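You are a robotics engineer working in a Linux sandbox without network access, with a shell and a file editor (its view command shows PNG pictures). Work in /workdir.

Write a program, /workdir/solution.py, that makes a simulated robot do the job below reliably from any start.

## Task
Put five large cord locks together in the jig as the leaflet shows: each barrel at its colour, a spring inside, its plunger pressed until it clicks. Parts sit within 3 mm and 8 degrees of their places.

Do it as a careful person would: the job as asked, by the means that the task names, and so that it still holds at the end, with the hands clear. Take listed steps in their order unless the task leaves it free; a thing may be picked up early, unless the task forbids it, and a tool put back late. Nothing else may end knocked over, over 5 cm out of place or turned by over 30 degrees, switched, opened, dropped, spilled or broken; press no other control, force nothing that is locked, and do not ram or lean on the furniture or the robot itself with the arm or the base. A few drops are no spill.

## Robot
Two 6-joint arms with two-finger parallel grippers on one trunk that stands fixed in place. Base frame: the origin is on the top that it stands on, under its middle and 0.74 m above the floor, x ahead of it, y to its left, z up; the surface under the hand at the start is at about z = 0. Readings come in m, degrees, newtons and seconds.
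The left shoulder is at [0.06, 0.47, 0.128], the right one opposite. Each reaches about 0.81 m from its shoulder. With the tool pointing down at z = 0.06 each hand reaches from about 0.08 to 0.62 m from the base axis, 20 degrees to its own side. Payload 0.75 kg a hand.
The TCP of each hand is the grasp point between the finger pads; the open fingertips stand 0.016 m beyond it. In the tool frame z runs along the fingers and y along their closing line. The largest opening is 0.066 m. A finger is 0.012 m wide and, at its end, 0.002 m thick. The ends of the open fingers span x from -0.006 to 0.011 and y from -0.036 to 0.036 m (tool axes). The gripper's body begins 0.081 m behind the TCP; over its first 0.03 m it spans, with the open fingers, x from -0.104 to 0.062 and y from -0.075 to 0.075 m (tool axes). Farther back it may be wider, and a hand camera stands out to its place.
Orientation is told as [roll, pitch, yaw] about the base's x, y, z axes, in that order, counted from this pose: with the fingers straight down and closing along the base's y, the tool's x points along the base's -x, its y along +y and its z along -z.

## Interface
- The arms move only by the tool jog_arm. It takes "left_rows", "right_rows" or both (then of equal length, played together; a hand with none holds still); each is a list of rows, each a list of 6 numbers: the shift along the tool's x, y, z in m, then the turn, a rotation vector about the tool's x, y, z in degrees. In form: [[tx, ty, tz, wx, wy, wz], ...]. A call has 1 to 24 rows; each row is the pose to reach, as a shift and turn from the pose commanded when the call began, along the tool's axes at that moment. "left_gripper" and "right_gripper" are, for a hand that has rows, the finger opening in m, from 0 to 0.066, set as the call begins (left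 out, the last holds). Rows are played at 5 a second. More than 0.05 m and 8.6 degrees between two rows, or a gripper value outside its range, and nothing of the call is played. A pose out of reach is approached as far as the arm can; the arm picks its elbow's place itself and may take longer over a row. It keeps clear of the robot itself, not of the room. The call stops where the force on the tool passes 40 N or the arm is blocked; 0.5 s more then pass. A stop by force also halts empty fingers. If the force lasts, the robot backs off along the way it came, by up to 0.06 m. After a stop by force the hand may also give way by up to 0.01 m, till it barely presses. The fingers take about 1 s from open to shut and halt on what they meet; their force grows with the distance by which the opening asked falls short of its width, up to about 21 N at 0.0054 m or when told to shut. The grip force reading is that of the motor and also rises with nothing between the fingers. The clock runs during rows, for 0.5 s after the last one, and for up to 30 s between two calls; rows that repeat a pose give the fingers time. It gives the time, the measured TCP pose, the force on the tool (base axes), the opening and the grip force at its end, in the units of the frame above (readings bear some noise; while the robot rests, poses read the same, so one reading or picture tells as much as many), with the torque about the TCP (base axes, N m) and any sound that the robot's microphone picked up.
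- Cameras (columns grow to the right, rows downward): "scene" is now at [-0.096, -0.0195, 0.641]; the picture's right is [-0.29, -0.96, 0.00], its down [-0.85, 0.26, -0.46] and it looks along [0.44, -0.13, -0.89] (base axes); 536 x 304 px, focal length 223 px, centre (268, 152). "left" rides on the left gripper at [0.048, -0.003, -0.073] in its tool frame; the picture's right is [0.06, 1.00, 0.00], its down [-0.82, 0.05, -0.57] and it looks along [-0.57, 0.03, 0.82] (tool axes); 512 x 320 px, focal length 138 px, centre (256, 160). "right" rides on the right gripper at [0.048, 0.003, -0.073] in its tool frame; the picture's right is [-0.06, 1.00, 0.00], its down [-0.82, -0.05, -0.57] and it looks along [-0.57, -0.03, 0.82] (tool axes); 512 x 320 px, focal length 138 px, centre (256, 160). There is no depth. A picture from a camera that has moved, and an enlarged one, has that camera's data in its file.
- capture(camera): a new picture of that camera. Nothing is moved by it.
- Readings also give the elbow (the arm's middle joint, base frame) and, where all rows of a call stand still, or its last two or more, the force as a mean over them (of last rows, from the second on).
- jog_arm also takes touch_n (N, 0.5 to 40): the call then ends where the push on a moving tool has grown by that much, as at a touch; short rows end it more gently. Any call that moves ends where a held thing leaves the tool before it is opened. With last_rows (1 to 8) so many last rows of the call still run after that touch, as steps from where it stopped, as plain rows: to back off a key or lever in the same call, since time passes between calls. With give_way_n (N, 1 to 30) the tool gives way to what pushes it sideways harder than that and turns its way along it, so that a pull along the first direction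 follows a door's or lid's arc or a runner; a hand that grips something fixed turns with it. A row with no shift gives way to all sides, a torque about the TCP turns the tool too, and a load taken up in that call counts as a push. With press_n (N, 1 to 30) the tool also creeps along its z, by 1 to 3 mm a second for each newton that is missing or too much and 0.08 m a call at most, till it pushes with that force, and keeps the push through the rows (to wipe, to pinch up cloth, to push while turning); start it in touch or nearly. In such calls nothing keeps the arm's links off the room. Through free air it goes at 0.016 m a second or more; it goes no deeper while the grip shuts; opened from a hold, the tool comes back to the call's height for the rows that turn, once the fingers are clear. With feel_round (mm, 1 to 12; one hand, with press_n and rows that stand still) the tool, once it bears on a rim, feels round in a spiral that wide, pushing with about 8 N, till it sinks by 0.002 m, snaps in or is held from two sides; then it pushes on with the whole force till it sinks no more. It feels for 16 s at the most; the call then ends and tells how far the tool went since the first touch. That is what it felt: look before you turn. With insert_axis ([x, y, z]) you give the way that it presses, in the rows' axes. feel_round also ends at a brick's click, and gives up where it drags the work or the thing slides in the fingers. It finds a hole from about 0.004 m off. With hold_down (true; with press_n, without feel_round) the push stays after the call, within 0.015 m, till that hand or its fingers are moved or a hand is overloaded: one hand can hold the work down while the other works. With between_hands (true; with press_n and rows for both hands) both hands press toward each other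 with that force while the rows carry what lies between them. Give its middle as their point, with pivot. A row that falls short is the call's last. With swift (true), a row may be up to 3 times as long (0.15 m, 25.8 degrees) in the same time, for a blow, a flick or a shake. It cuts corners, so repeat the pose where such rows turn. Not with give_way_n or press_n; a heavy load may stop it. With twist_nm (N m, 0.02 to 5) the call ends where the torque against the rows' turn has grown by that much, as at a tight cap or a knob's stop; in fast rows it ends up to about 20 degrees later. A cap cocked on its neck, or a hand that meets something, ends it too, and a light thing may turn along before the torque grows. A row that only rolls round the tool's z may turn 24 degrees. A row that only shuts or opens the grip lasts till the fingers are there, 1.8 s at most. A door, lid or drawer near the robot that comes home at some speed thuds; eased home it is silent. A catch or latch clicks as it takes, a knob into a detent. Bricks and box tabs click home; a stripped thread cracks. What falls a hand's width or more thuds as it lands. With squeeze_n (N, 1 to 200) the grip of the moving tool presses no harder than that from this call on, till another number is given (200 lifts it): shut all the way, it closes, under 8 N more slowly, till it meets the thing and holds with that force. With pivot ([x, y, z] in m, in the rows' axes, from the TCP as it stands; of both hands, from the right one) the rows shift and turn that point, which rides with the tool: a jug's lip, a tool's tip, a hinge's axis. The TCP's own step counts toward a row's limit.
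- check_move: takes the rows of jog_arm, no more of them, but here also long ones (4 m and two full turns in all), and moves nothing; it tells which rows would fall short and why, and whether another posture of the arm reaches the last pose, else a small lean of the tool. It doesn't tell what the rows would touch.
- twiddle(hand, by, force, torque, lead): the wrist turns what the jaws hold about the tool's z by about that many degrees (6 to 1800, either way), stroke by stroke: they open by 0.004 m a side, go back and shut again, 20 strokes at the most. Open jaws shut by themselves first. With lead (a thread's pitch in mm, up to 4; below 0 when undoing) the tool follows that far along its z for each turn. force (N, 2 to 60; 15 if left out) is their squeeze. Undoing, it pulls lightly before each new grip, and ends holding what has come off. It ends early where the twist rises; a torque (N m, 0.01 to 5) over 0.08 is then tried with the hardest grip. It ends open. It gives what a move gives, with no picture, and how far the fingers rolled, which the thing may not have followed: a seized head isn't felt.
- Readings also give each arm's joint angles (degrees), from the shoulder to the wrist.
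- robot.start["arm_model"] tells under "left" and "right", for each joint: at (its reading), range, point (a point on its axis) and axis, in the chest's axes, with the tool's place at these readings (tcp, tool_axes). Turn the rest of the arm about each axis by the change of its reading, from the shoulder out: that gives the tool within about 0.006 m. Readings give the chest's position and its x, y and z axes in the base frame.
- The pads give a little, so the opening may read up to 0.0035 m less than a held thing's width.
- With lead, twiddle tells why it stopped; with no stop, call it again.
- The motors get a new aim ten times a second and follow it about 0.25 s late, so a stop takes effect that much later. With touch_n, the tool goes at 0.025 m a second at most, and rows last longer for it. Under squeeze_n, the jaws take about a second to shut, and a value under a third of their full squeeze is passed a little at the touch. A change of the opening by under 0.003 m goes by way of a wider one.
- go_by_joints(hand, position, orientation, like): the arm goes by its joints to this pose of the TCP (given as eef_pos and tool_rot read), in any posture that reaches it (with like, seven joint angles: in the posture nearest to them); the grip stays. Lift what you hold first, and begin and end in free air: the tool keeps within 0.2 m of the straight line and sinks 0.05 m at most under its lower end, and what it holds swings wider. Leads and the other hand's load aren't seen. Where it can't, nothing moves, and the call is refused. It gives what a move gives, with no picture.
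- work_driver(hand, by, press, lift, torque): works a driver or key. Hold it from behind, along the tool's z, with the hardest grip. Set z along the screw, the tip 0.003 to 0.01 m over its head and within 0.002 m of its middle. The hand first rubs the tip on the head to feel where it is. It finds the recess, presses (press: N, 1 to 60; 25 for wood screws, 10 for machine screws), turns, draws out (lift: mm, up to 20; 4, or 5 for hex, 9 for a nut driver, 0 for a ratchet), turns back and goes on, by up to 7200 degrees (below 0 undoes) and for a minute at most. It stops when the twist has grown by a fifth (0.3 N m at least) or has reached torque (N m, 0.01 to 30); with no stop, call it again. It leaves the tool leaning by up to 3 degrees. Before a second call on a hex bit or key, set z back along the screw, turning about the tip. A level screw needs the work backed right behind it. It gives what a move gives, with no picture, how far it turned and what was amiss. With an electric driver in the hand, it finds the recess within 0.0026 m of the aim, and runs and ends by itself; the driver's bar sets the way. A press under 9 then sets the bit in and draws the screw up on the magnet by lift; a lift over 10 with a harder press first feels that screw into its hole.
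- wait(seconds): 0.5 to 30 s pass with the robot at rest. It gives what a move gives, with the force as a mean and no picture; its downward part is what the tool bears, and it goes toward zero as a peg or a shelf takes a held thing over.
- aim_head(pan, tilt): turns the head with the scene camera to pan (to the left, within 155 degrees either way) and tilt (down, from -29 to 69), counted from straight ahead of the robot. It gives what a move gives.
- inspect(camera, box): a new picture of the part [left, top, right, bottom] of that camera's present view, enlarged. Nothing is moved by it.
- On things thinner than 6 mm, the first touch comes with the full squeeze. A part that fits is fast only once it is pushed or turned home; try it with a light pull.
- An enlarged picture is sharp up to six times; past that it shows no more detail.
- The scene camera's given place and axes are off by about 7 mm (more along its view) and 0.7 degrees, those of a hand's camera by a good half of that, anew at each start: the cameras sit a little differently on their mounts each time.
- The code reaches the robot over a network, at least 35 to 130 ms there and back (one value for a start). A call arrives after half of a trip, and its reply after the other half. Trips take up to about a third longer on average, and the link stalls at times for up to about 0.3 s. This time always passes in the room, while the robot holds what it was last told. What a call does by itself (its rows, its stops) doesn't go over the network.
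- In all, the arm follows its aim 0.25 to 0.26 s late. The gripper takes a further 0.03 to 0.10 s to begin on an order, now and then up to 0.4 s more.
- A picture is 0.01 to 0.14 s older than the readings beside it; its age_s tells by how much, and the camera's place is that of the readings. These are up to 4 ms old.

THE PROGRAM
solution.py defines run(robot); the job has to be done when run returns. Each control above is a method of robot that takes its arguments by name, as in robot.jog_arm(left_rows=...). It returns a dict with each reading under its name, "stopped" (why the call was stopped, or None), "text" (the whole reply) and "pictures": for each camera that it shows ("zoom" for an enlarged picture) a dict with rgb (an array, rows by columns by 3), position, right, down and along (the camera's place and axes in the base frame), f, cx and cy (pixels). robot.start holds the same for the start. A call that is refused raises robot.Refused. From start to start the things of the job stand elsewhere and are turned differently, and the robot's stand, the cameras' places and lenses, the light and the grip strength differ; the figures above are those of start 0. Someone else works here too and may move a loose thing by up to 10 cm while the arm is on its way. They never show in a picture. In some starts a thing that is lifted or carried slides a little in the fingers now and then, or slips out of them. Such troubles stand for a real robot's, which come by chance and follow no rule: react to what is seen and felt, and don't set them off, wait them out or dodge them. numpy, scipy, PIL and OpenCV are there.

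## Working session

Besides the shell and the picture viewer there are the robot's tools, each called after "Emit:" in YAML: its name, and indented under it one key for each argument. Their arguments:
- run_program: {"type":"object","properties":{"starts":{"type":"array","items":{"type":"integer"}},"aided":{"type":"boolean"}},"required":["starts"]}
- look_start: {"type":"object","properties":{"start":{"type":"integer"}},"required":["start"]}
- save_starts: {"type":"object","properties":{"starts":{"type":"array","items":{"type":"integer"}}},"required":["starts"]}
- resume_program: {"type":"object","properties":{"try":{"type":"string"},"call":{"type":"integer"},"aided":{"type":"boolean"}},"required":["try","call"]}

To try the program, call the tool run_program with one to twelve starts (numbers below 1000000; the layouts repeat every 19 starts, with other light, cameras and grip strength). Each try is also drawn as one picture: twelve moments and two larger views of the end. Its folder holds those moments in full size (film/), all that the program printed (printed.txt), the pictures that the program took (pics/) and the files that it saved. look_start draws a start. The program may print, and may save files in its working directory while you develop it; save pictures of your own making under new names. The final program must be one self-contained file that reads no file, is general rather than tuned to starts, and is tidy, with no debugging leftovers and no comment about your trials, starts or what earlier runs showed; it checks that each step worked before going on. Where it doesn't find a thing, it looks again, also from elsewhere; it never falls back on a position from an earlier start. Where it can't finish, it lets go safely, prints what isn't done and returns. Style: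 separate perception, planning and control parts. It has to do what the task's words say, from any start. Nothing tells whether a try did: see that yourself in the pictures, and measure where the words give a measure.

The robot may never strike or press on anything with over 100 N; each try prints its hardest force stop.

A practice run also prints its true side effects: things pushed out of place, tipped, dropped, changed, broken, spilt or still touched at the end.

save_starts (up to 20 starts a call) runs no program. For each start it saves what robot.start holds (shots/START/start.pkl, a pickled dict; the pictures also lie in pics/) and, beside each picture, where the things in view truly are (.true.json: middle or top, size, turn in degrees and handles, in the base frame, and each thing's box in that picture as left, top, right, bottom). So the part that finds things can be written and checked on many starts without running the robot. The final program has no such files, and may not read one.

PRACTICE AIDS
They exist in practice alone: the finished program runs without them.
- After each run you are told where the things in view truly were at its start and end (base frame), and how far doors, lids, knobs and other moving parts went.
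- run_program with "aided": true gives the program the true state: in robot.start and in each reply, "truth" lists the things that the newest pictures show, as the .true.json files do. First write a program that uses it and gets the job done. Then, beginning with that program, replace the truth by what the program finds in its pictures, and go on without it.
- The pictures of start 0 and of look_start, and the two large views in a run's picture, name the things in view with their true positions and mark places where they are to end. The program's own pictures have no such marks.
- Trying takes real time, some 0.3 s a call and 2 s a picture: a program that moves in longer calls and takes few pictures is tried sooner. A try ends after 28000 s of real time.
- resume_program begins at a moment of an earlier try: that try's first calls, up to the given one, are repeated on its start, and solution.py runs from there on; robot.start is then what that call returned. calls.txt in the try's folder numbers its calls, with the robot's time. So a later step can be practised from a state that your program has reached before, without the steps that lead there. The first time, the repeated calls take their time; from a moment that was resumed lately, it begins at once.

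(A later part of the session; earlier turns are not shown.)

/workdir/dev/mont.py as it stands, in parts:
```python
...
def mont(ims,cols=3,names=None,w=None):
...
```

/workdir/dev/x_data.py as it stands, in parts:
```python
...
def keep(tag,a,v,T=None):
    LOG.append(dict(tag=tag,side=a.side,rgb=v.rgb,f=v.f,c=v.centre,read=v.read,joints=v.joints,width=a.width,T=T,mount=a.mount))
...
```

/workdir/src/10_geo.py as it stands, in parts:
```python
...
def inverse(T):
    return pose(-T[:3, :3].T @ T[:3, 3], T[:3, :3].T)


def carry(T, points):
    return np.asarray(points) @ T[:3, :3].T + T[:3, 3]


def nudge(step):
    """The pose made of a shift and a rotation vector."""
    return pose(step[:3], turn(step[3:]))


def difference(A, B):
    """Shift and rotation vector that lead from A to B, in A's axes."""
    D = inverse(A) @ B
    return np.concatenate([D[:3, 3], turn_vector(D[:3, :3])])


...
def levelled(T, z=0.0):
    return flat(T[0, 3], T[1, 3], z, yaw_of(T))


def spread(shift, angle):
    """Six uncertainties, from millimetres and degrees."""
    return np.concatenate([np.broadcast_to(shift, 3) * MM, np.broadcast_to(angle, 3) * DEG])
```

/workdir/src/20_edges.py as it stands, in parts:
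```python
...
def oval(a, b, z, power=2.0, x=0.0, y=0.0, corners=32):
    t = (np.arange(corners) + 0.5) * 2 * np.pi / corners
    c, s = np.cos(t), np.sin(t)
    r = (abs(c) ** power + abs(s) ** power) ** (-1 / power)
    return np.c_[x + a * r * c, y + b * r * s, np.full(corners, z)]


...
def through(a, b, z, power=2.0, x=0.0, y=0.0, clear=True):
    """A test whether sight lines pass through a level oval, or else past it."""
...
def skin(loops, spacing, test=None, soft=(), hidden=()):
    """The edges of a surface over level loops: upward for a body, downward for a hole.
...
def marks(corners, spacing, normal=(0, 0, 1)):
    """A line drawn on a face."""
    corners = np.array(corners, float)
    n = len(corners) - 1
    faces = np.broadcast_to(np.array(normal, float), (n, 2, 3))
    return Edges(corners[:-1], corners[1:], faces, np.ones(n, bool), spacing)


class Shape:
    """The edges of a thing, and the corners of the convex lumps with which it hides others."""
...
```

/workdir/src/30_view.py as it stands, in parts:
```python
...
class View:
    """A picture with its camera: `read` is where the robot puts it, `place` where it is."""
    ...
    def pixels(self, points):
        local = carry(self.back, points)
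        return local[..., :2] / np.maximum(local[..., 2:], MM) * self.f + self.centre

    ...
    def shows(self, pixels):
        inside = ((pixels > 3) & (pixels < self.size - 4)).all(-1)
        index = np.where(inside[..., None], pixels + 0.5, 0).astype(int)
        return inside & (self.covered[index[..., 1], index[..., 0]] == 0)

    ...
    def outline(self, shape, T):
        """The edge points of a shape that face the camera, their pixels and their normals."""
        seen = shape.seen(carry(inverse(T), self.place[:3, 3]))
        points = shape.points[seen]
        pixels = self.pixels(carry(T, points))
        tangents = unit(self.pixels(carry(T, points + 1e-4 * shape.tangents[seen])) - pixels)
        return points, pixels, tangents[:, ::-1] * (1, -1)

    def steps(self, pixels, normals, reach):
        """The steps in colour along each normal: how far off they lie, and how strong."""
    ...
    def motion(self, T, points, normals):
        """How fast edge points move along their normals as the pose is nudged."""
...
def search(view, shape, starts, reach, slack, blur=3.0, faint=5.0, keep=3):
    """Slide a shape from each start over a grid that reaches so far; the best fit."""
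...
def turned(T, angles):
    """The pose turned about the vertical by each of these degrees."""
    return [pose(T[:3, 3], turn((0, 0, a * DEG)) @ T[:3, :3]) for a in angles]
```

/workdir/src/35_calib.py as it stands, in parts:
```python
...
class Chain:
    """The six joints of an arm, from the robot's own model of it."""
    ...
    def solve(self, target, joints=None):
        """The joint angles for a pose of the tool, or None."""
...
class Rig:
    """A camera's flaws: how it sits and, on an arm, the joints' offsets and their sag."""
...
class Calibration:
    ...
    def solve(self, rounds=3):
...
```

View /workdir/dev/a.png

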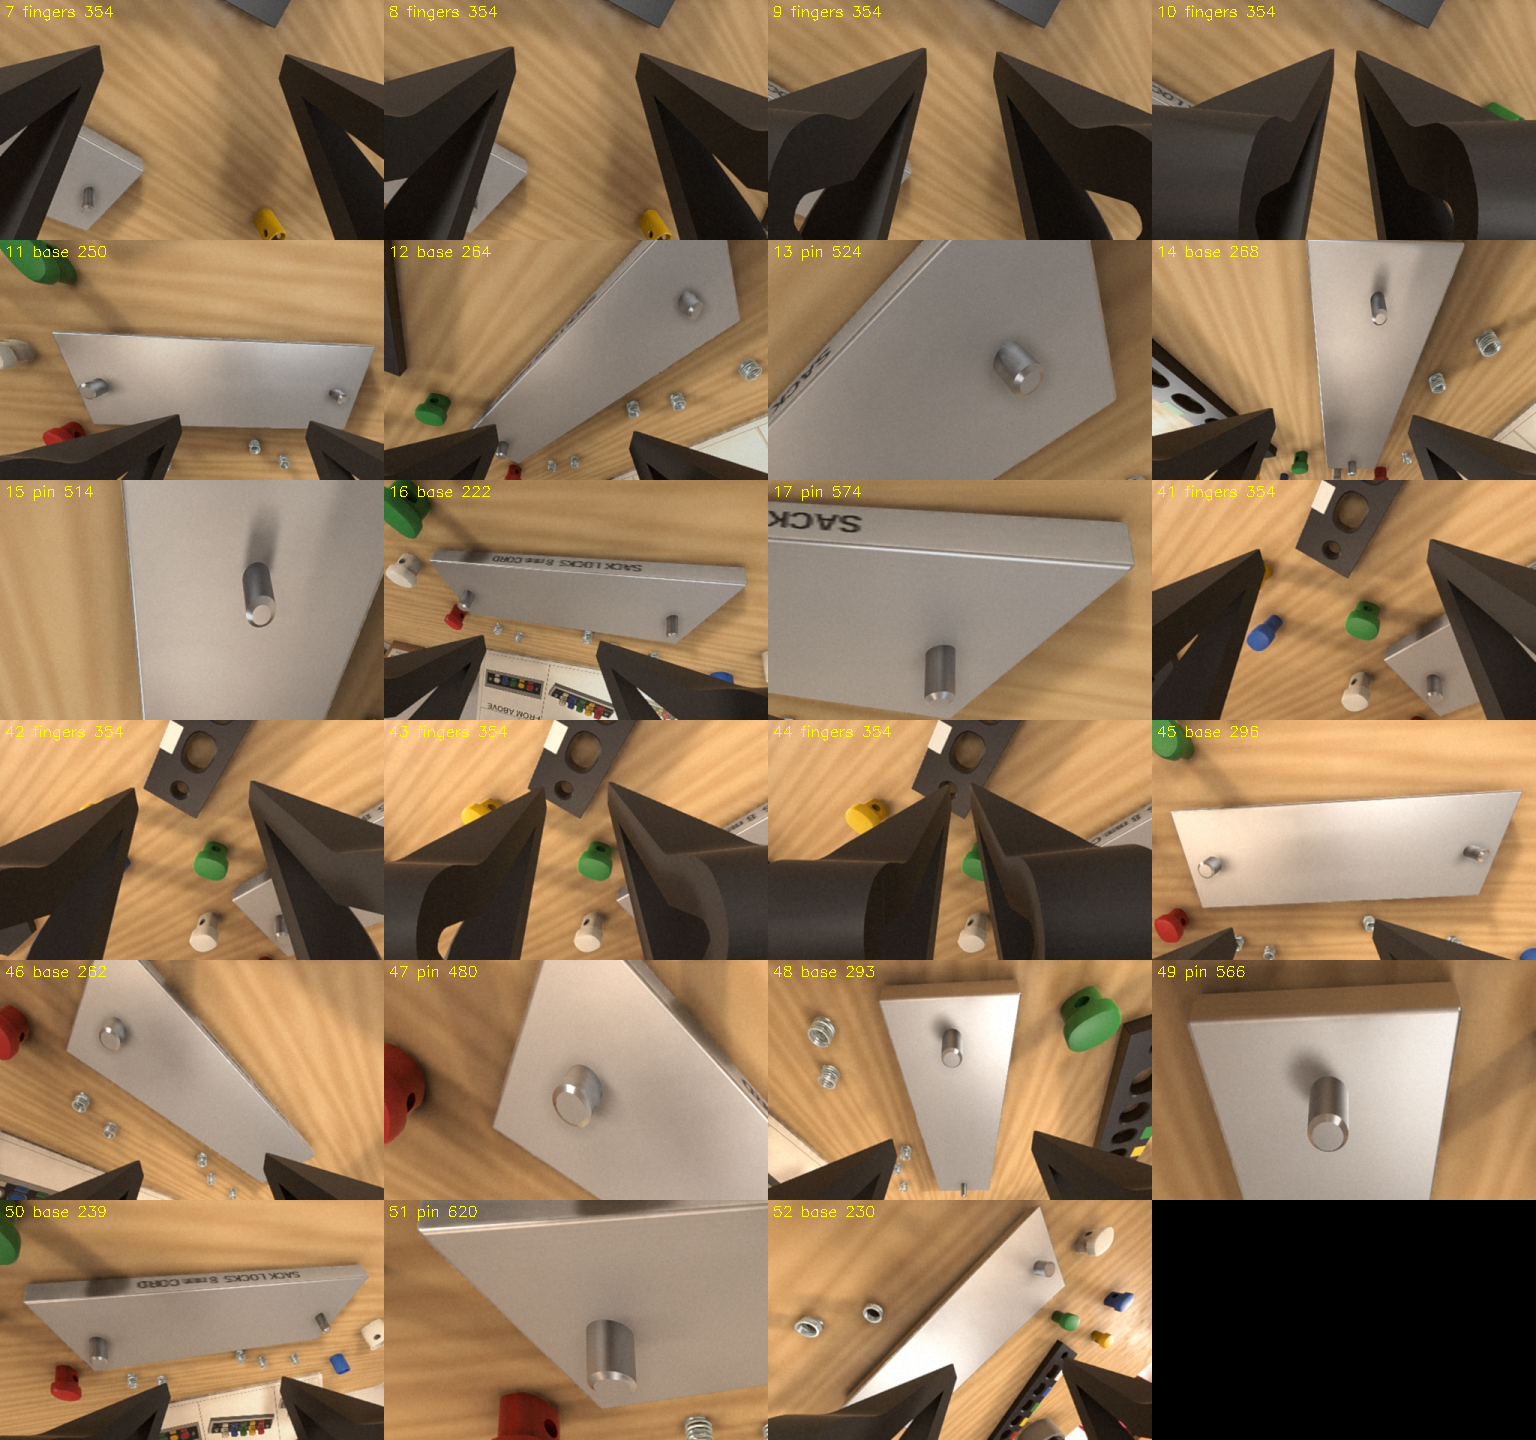

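View /workdir/dev/m.png

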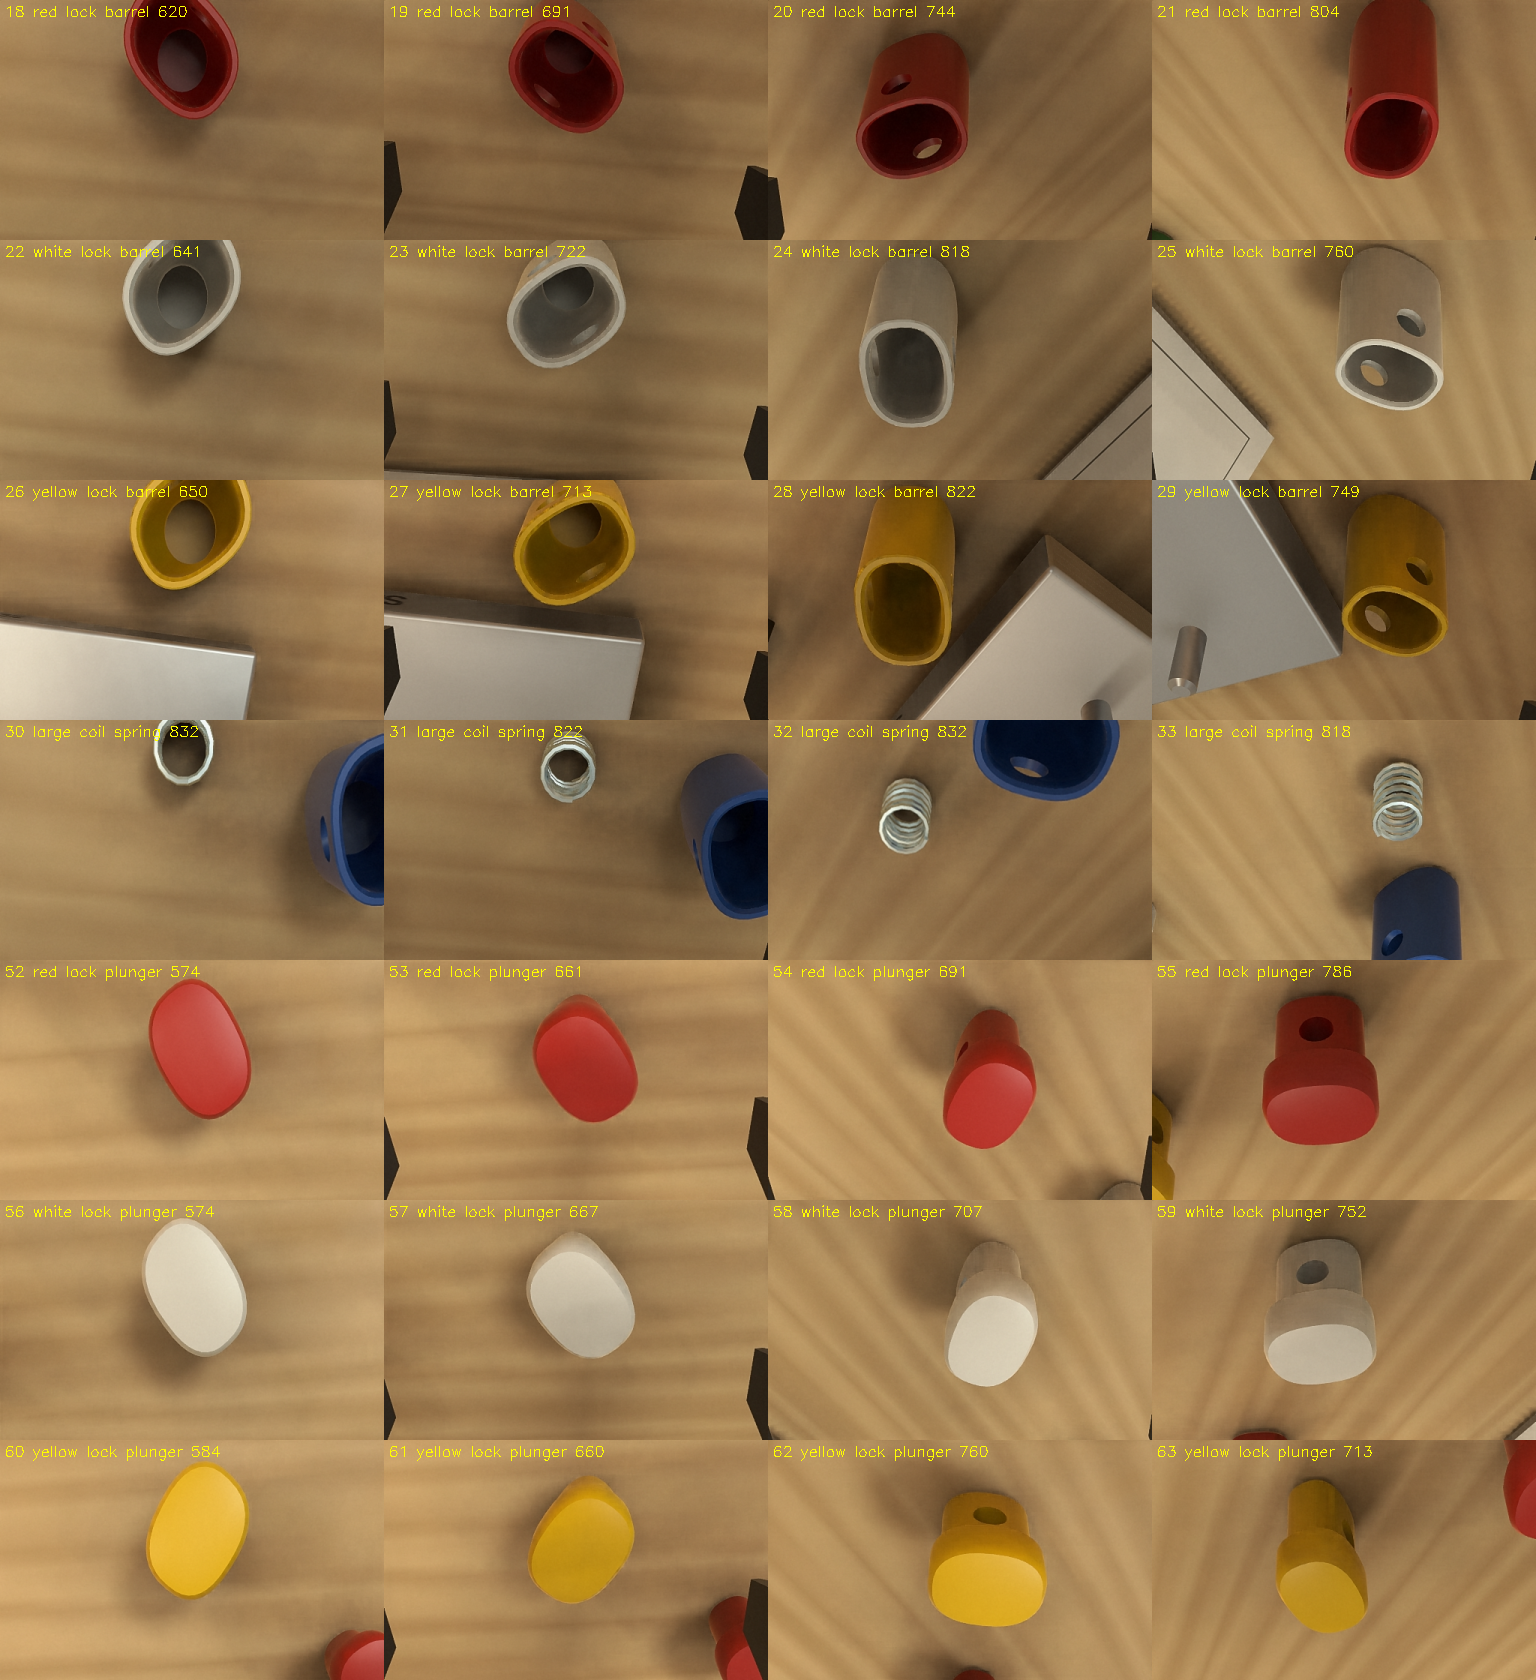

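```bash
cd /workdir; cat > dev/lib.py <<'E'
import glob,pickle,sys,time
for f in sorted(glob.glob('/workdir/src/[0-5]*.py')): exec(open(f).read())
sys.path.insert(0,'/workdir/dev'); from mont import mont
np.set_printoptions(precision=2,suppress=True,linewidth=200)
class Fixed:
    def __init__(s,T): s.T=T
    def place(s,*a): return s.T
def mkview(l,rig=None):
    R=l['read']; pic=dict(rgb=l['rgb'],f=l['f'],cx=l['c'][0]+.5,cy=l['c'][1]+.5,position=R[:3,3],right=R[:3,0],down=R[:3,1],along=R[:3,2])
    return View(pic,rig or Fixed(l['place']),l.get('joints'))
def draw(v,shape,T,s=1,img=None,col=(0,255,0),gamma=0.7):
    im=cv2.resize(((v.rgb[:,:,::-1]/255.)**gamma*255).astype(np.uint8),None,fx=s,fy=s,interpolation=cv2.INTER_CUBIC) if img is None else img
    _,px,_=v.outline(shape,T); sh=v.shows(px)
    for u,k in zip((px+0.5)*s-0.5,sh):
        if abs(u).max()<1e4: cv2.circle(im,tuple(np.round(u*8).astype(int)),5,col if k else (0,0,255),-1,cv2.LINE_AA,3)
    return im
def bundle(views,Ts,make,th,free,scales=(3,2,1.5,1,1,1),faint=5,slack=spread(10,1.0),guess=None,per=None):
    th=dict(th); T0=list(guess or Ts); Ts=list(Ts); W=np.diag(slack**-2.)
    for sc in scales:
      for rep in range(3):
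        A=np.eye(len(free))*1; b=np.zeros(len(free)); keep=[]; rs=[]
        def shapes(i):
            mk=(lambda t:make(t,per[i])) if per else make
            S=mk(th); Ds=[]
            for k in free:
                for e in (0.003,-0.003):
                    S2=mk({**th,k:th[k]+e})
                    if len(S2.points)==len(S.points): break
                Ds.append((S2.points-S.points)/e)
            return S,Ds
        if not per: S,Ds=shapes(0)
        for i,(v,T) in enumerate(zip(views,Ts)):
            if per: S,Ds=shapes(i)
            seen=S.seen(carry(inverse(T),v.place[:3,3])); P,uv,n=v.outline(S,T); ok=v.shows(uv); P,uv,n=P[ok],uv[ok],n[ok]
            J=v.motion(T,P,n); D=np.array([(J[:,:3]*d[seen][ok]).sum(1) for d in Ds]).T
            pos,st=v.steps(uv,n,int(3*sc+1)); st=st**2/(st**2+faint**2)
            w=st*np.exp(-0.5*(pos/sc)**2); tot=w.sum(1); mu=(w*pos).sum(1)/(tot+1e-9); wt=tot/(tot+0.2)/sc**2
            H=np.linalg.inv(J.T@(J*wt[:,None])+W); g=J.T@(wt*mu)-W@difference(T0[i],T); B=J.T@(D*wt[:,None])
            A+=D.T@(D*wt[:,None])-B.T@H@B; b+=D.T@(wt*mu)-B.T@H@g; keep.append((H,g,B)); rs.append(mu[tot>0.3])
        d=np.linalg.solve(A,b)
        for k,x in zip(free,d): th[k]+=x
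        Ts=[T@nudge(H@(g-B@d)) for T,(H,g,B) in zip(Ts,keep)]
      print(sc,round(np.concatenate(rs).std(),3),{k:round(float(th[k]),2) for k in free})
    print('sd',np.sqrt(np.diag(np.linalg.inv(A))))
    return Ts,th
def load12(tag,dirs=('runs/012_start1','runs/012_start8')):
    out=[]
    for d in dirs:
        L,st,fl,TR=pickle.load(open('/workdir/'+d+'/log.pkl','rb')); rigs={}
        for s in fl: rigs[s]=Rig(Chain(st,s)); rigs[s].flaws=fl[s]
        out+=[(mkview(l,rigs[l['side']]),l,d) for l in L if any(t in l['tag'] for t in tag.split(','))]
    return out
def crop(im,v,T,s,size=260,z=0.016):
    c=((v.pixels(carry(T,(0,0,z)))+.5)*s).astype(int); im=cv2.copyMakeBorder(im,size,size,size,size,0); c=np.clip(c,0,np.array(im.shape[1::-1])-2*size)
    return im[c[1]+size//2:c[1]+size//2+size,c[0]+size//2:c[0]+size//2+size]
E
cat > dev/ba_parts.py <<'E'
exec(open('/workdir/dev/lib.py').read())
def side_hole(r,z,a,b,p,n=14):
    gs=[]
    for s in (-1,1):
        t=np.arange(n+1)*2*np.pi/n; x=r*np.cos(t)
        gs.append(marks(np.c_[x,s*b*(1-abs(x/a)**p)**(1/p),z+r*np.sin(t)],5,(0,s,0)))
    return gs
def barrel(t):
    a,b,p,H=t['a'],t['b'],t['p'],t['H']
    prof=[(-t['cb'],0),(0,t['cb']),(0,H-t['c']),(-t['c'],H),(-t['w1'],H+.001),(-t['w2'],H-t['ci']),(-t['w2'],H-t['ci']-.5)]
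    L=[oval(a+d,b+d,z,p,corners=40) for d,z in prof]
    return Shape([skin(L,2.5,soft=(0,1,2),hidden=(6,))]+side_hole(t['r'],t['zh'],a,b,p))
def plunger(t):
    a,b,p,H,sa,sb,n=t['a'],t['b'],t['p'],t['H'],t['sa'],t['sb'],t['neck']
    head=[oval(a+d,b+d,z,p,corners=40) for d,z in ((0,n),(0,H-t['cz']),(-t['c'],H))]
    stem=[oval(sa+d,sb+d,z,p,corners=32) for d,z in ((-t['cb'],0),(0,t['cb']),(0,n))]
    past=through(a,b,n,p,clear=False)
    holes=side_hole(t['r'],t['zh'],sa,sb,p)
    for h in holes: h.test=past
    return Shape([skin(head,2.5,soft=(1,)),skin(stem,2.5,past,soft=(0,1),hidden=(2,))]+holes)
kind=sys.argv[1]
if kind=='barrel': make,th=barrel,dict(a=13,b=10,p=2.6,H=32,cb=.6,c=.5,w1=1.6,w2=2.4,ci=.9,r=4,zh=21); free='b p H c w1 w2 ci r zh cb'
else: make,th=plunger,dict(a=13,b=10,p=2.6,H=31,sa=10.5,sb=7.5,neck=20,c=1.2,cz=2,cb=.6,r=4,zh=10); free='b p H sa sb neck c cz r zh cb'
D=load12(kind); V=[];Ts=[];G=[]; S=make(th)
for v,l,d in D:
    f=search(v,S,turned(l['T'],range(-8,9,4)),(.018,.018,.006),spread(10,(1,1,8)),5,4)
    print(l['tag'],round(f.quality,2),difference(l['T'],f.pose)/spread(1,1))
    if f.quality>0.25: V.append(v);Ts.append(f.pose);G.append(levelled(f.pose))
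Ts,th=bundle(V,Ts,make,th,free.split(),faint=3,guess=G,slack=spread((10,10,4),(0.7,0.7,10)))
for T in Ts: print(difference(levelled(T),T)[2:5]/spread(1,1)[2:5],end=' ')
S=make(th); cv2.imwrite('dev/m.png',mont([crop(draw(v,S,T,1.2),v,T,1.2,320) for v,T in list(zip(V,Ts))[:20]],5))
E
python3 dev/ba_parts.py barrel; cp dev/m.png dev/a.png; python3 dev/ba_parts.py plunger
```

```text
red lock barrel 0.77 [ 6.99 -9.53  1.86 -0.33 -0.39  0.24]
red lock barrel 0.54 [ 6.59 -8.99 -3.85  0.2  -0.05  2.48]
red lock barrel 0.59 [ 7.28 -8.11 -3.66 -0.12 -0.42 -2.74]
red lock barrel 0.71 [ 6.78 -9.67  0.34 -0.32  1.1   1.41]
white lock barrel 0.48 [ 7.5   6.3  -4.48  0.23 -0.21 -2.41]
white lock barrel 0.62 [ 7.82  6.55  1.43 -0.84  0.6   0.9 ]
white lock barrel 0.69 [ 8.03  6.74 -0.16  0.55  0.83 -0.07]
white lock barrel 0.76 [ 7.99  6.77 -0.26 -1.24 -0.8   1.66]
yellow lock barrel 0.66 [ 6.05  8.36  2.49  0.57 -0.07  0.63]
yellow lock barrel 0.65 [ 6.11  8.25  1.93 -0.74  0.39  0.52]
yellow lock barrel 0.71 [ 6.19  7.98  1.16  0.42  1.01 -0.42]
yellow lock barrel 0.67 [ 6.63  8.72  0.53 -1.19 -0.78  0.84]
red lock barrel 0.61 [ 0.2   7.96  1.97  0.35  0.04 -0.47]
red lock barrel 0.5 [ 0.94  8.88 -3.88 -0.43 -0.32 -2.16]
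red lock barrel 0.53 [ 1.54  7.54 -2.28 -0.13 -0.44 -4.69]
red lock barrel 0.67 [ 0.57  7.42 -0.02  1.2   0.61  0.09]
white lock barrel 0.64 [-3.12 -6.41 -3.21  0.05  0.33 -3.24]
white lock barrel 0.56 [-4.22 -6.84 -3.36  0.32  0.24 -5.19]
white lock barrel 0.74 [-3.07 -5.99  1.11  0.62  0.83 -0.37]
white lock barrel 0.75 [-3.32 -5.39 -0.08 -1.16 -0.19  0.34]
yellow lock barrel 0.62 [-6.55 -0.67 -1.76  0.13  0.13 -5.49]
yellow lock barrel 0.49 [-8.21 -0.35 -5.3   0.66  1.12  4.84]
yellow lock barrel 0.7 [-6.42 -1.43  2.07  1.11  0.01  0.49]
yellow lock barrel 0.68 [-6.25 -0.94 -0.13 -0.97  0.71  0.43]
3 0.747 {'b': 9.94, 'p': 2.58, 'H': 30.25, 'c': 0.18, 'w1': 1.5, 'w2': 2.01, 'ci': 0.83, 'r': 3.46, 'zh': 19.83, 'cb': -0.61}
2 0.678 {'b': 9.96, 'p': 2.58, 'H': 29.8, 'c': 0.09, 'w1': 1.45, 'w2': 2.04, 'ci': 0.92, 'r': 3.13, 'zh': 19.96, 'cb': -0.89}
1.5 0.639 {'b': 9.98, 'p': 2.58, 'H': 29.76, 'c': 0.08, 'w1': 1.37, 'w2': 2.08, 'ci': 0.99, 'r': 3.09, 'zh': 20.11, 'cb': -0.82}
1 0.532 {'b': 9.99, 'p': 2.57, 'H': 29.8, 'c': 0.09, 'w1': 1.34, 'w2': 2.08, 'ci': 1.01, 'r': 3.15, 'zh': 20.29, 'cb': -0.57}
1 0.523 {'b': 10.0, 'p': 2.57, 'H': 29.86, 'c': 0.1, 'w1': 1.34, 'w2': 2.08, 'ci': 1.02, 'r': 3.19, 'zh': 20.42, 'cb': -0.51}
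1 0.521 {'b': 10.01, 'p': 2.56, 'H': 29.89, 'c': 0.11, 'w1': 1.34, 'w2': 2.08, 'ci': 1.03, 'r': 3.24, 'zh': 20.49, 'cb': -0.52}
sd [0.01 0.01 0.47 0.01 0.01 0.01 0.02 0.03 0.47 0.48]
[1.87 0.52 0.07] [-4.12 -0.92 -0.62] [-2.75 -1.84  0.59] [ 1.07 -0.01  0.23] [-5.96 -0.89  0.15] [ 0.92 -0.3   0.13] [ 0.38 -0.07 -0.7 ] [0.93 0.51 0.35] [ 1.8  -0.67  0.59] [ 1.83 -0.12 -0.06] [ 1.36  0.03 -0.2 ] [1.7  0.11 0.16] [ 1.73 -0.42  0.11] [-2.63 -2.58 -0.35] [-1.23 -0.52  2.  ] [ 1.48 -0.39 -0.15] [ 1.3   0.63 -0.32] [-1.64  1.34 -0.32] [ 1.75  0.06 -0.65] [ 1.29  0.3  -0.43] [-2.03  0.34 -1.13] [-3.79 -0.   -0.04] [ 2.95 -1.24 -0.86] [ 2.17  0.16 -0.76] red lock plunger 0.74 [ 5.08 -5.16  0.14  0.06  0.17  0.72]
red lock plunger 0.54 [ 5.05 -5.17 -0.64  0.12  0.09 -0.74]
red lock plunger 0.68 [ 4.93 -5.28 -0.29 -0.79  0.61  1.79]
red lock plunger 0.63 [ 5.6  -4.92 -1.23  1.18 -0.35  0.89]
white lock plunger 0.79 [ 5.88 -5.22  0.1   0.07  0.06  1.07]
white lock plunger 0.68 [ 5.82 -5.46 -0.07  0.03  0.27  0.34]
white lock plunger 0.67 [ 5.62 -5.16 -0.33 -0.76  0.61  1.58]
white lock plunger 0.63 [ 6.08 -5.9  -0.55  1.22 -0.6   0.64]
yellow lock plunger 0.63 [-6.16 -3.48  0.    0.08 -0.43  0.8 ]
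yellow lock plunger 0.58 [-6.32 -3.37  0.05  0.4  -0.04  2.56]
yellow lock plunger 0.58 [-6.2  -3.36 -0.04  0.94  0.47  0.59]
yellow lock plunger 0.65 [-5.78 -4.08 -1.36 -0.57 -0.82  0.08]
red lock plunger 0.64 [-6.34 -1.3  -0.01 -0.19  1.93 -0.32]
red lock plunger 0.09 [ 18.06 -15.26  -2.58  -0.11  -0.2   -7.41]
red lock plunger 0.12 [ 18.17 -19.98  -3.98   0.36  -0.3   -8.38]
red lock plunger 0.08 [ 15.39 -13.68 -13.26   0.02  -0.16  -3.28]
yellow lock plunger 0.61 [-5.3  -2.2   0.84  1.16  0.97 -0.87]
yellow lock plunger 0.66 [-4.67 -2.64  0.93  0.45  0.46 -1.46]
yellow lock plunger 0.61 [-4.65 -3.33  1.06 -0.58  0.29 -1.51]
yellow lock plunger 0.63 [-4.06 -2.6  -0.07  1.36  0.4   0.09]
3 0.769 {'b': 9.96, 'p': 2.52, 'H': 29.95, 'sa': 10.6, 'sb': 7.51, 'neck': 19.54, 'c': 0.71, 'cz': 2.24, 'r': 3.8, 'zh': 10.29, 'cb': -0.25}
2 0.543 {'b': 9.99, 'p': 2.52, 'H': 29.93, 'sa': 10.54, 'sb': 7.52, 'neck': 20.06, 'c': 0.87, 'cz': 2.44, 'r': 3.98, 'zh': 11.01, 'cb': 0.08}
1.5 0.456 {'b': 9.98, 'p': 2.52, 'H': 30.21, 'sa': 10.53, 'sb': 7.55, 'neck': 20.45, 'c': 0.92, 'cz': 2.28, 'r': 3.97, 'zh': 11.41, 'cb': 0.5}
1 0.369 {'b': 10.0, 'p': 2.52, 'H': 30.37, 'sa': 10.54, 'sb': 7.58, 'neck': 20.67, 'c': 0.95, 'cz': 2.12, 'r': 3.97, 'zh': 11.66, 'cb': 0.81}
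1 0.358 {'b': 10.0, 'p': 2.52, 'H': 30.47, 'sa': 10.55, 'sb': 7.58, 'neck': 20.77, 'c': 0.95, 'cz': 2.11, 'r': 3.96, 'zh': 11.76, 'cb': 0.92}
1 0.364 {'b': 10.0, 'p': 2.52, 'H': 30.52, 'sa': 10.55, 'sb': 7.58, 'neck': 20.82, 'c': 0.95, 'cz': 2.1, 'r': 3.97, 'zh': 11.81, 'cb': 0.98}
sd [0.01 0.01 0.45 0.03 0.04 0.45 0.01 0.09 0.03 0.45 0.45]
[-0.19 -0.18 -0.31] [-0.45 -0.5  -0.35] [-0.19 -0.16 -0.36] [-0.95 -0.26 -0.17] [-0.25 -0.19 -0.33] [ 0.28 -0.36 -0.39] [-0.13 -0.25 -0.41] [-0.35 -0.21 -0.19] [-0.39 -0.17  0.19] [-0.13 -0.2   0.48] [-0.13 -0.22  0.21] [-0.79  0.05  0.36] [ 0.26 -0.15  0.46] [ 1.23  0.64 -0.65] [ 1.    0.18 -0.5 ] [ 1.59  0.24 -0.45] [ 0.46 -0.04 -0.25] 
```

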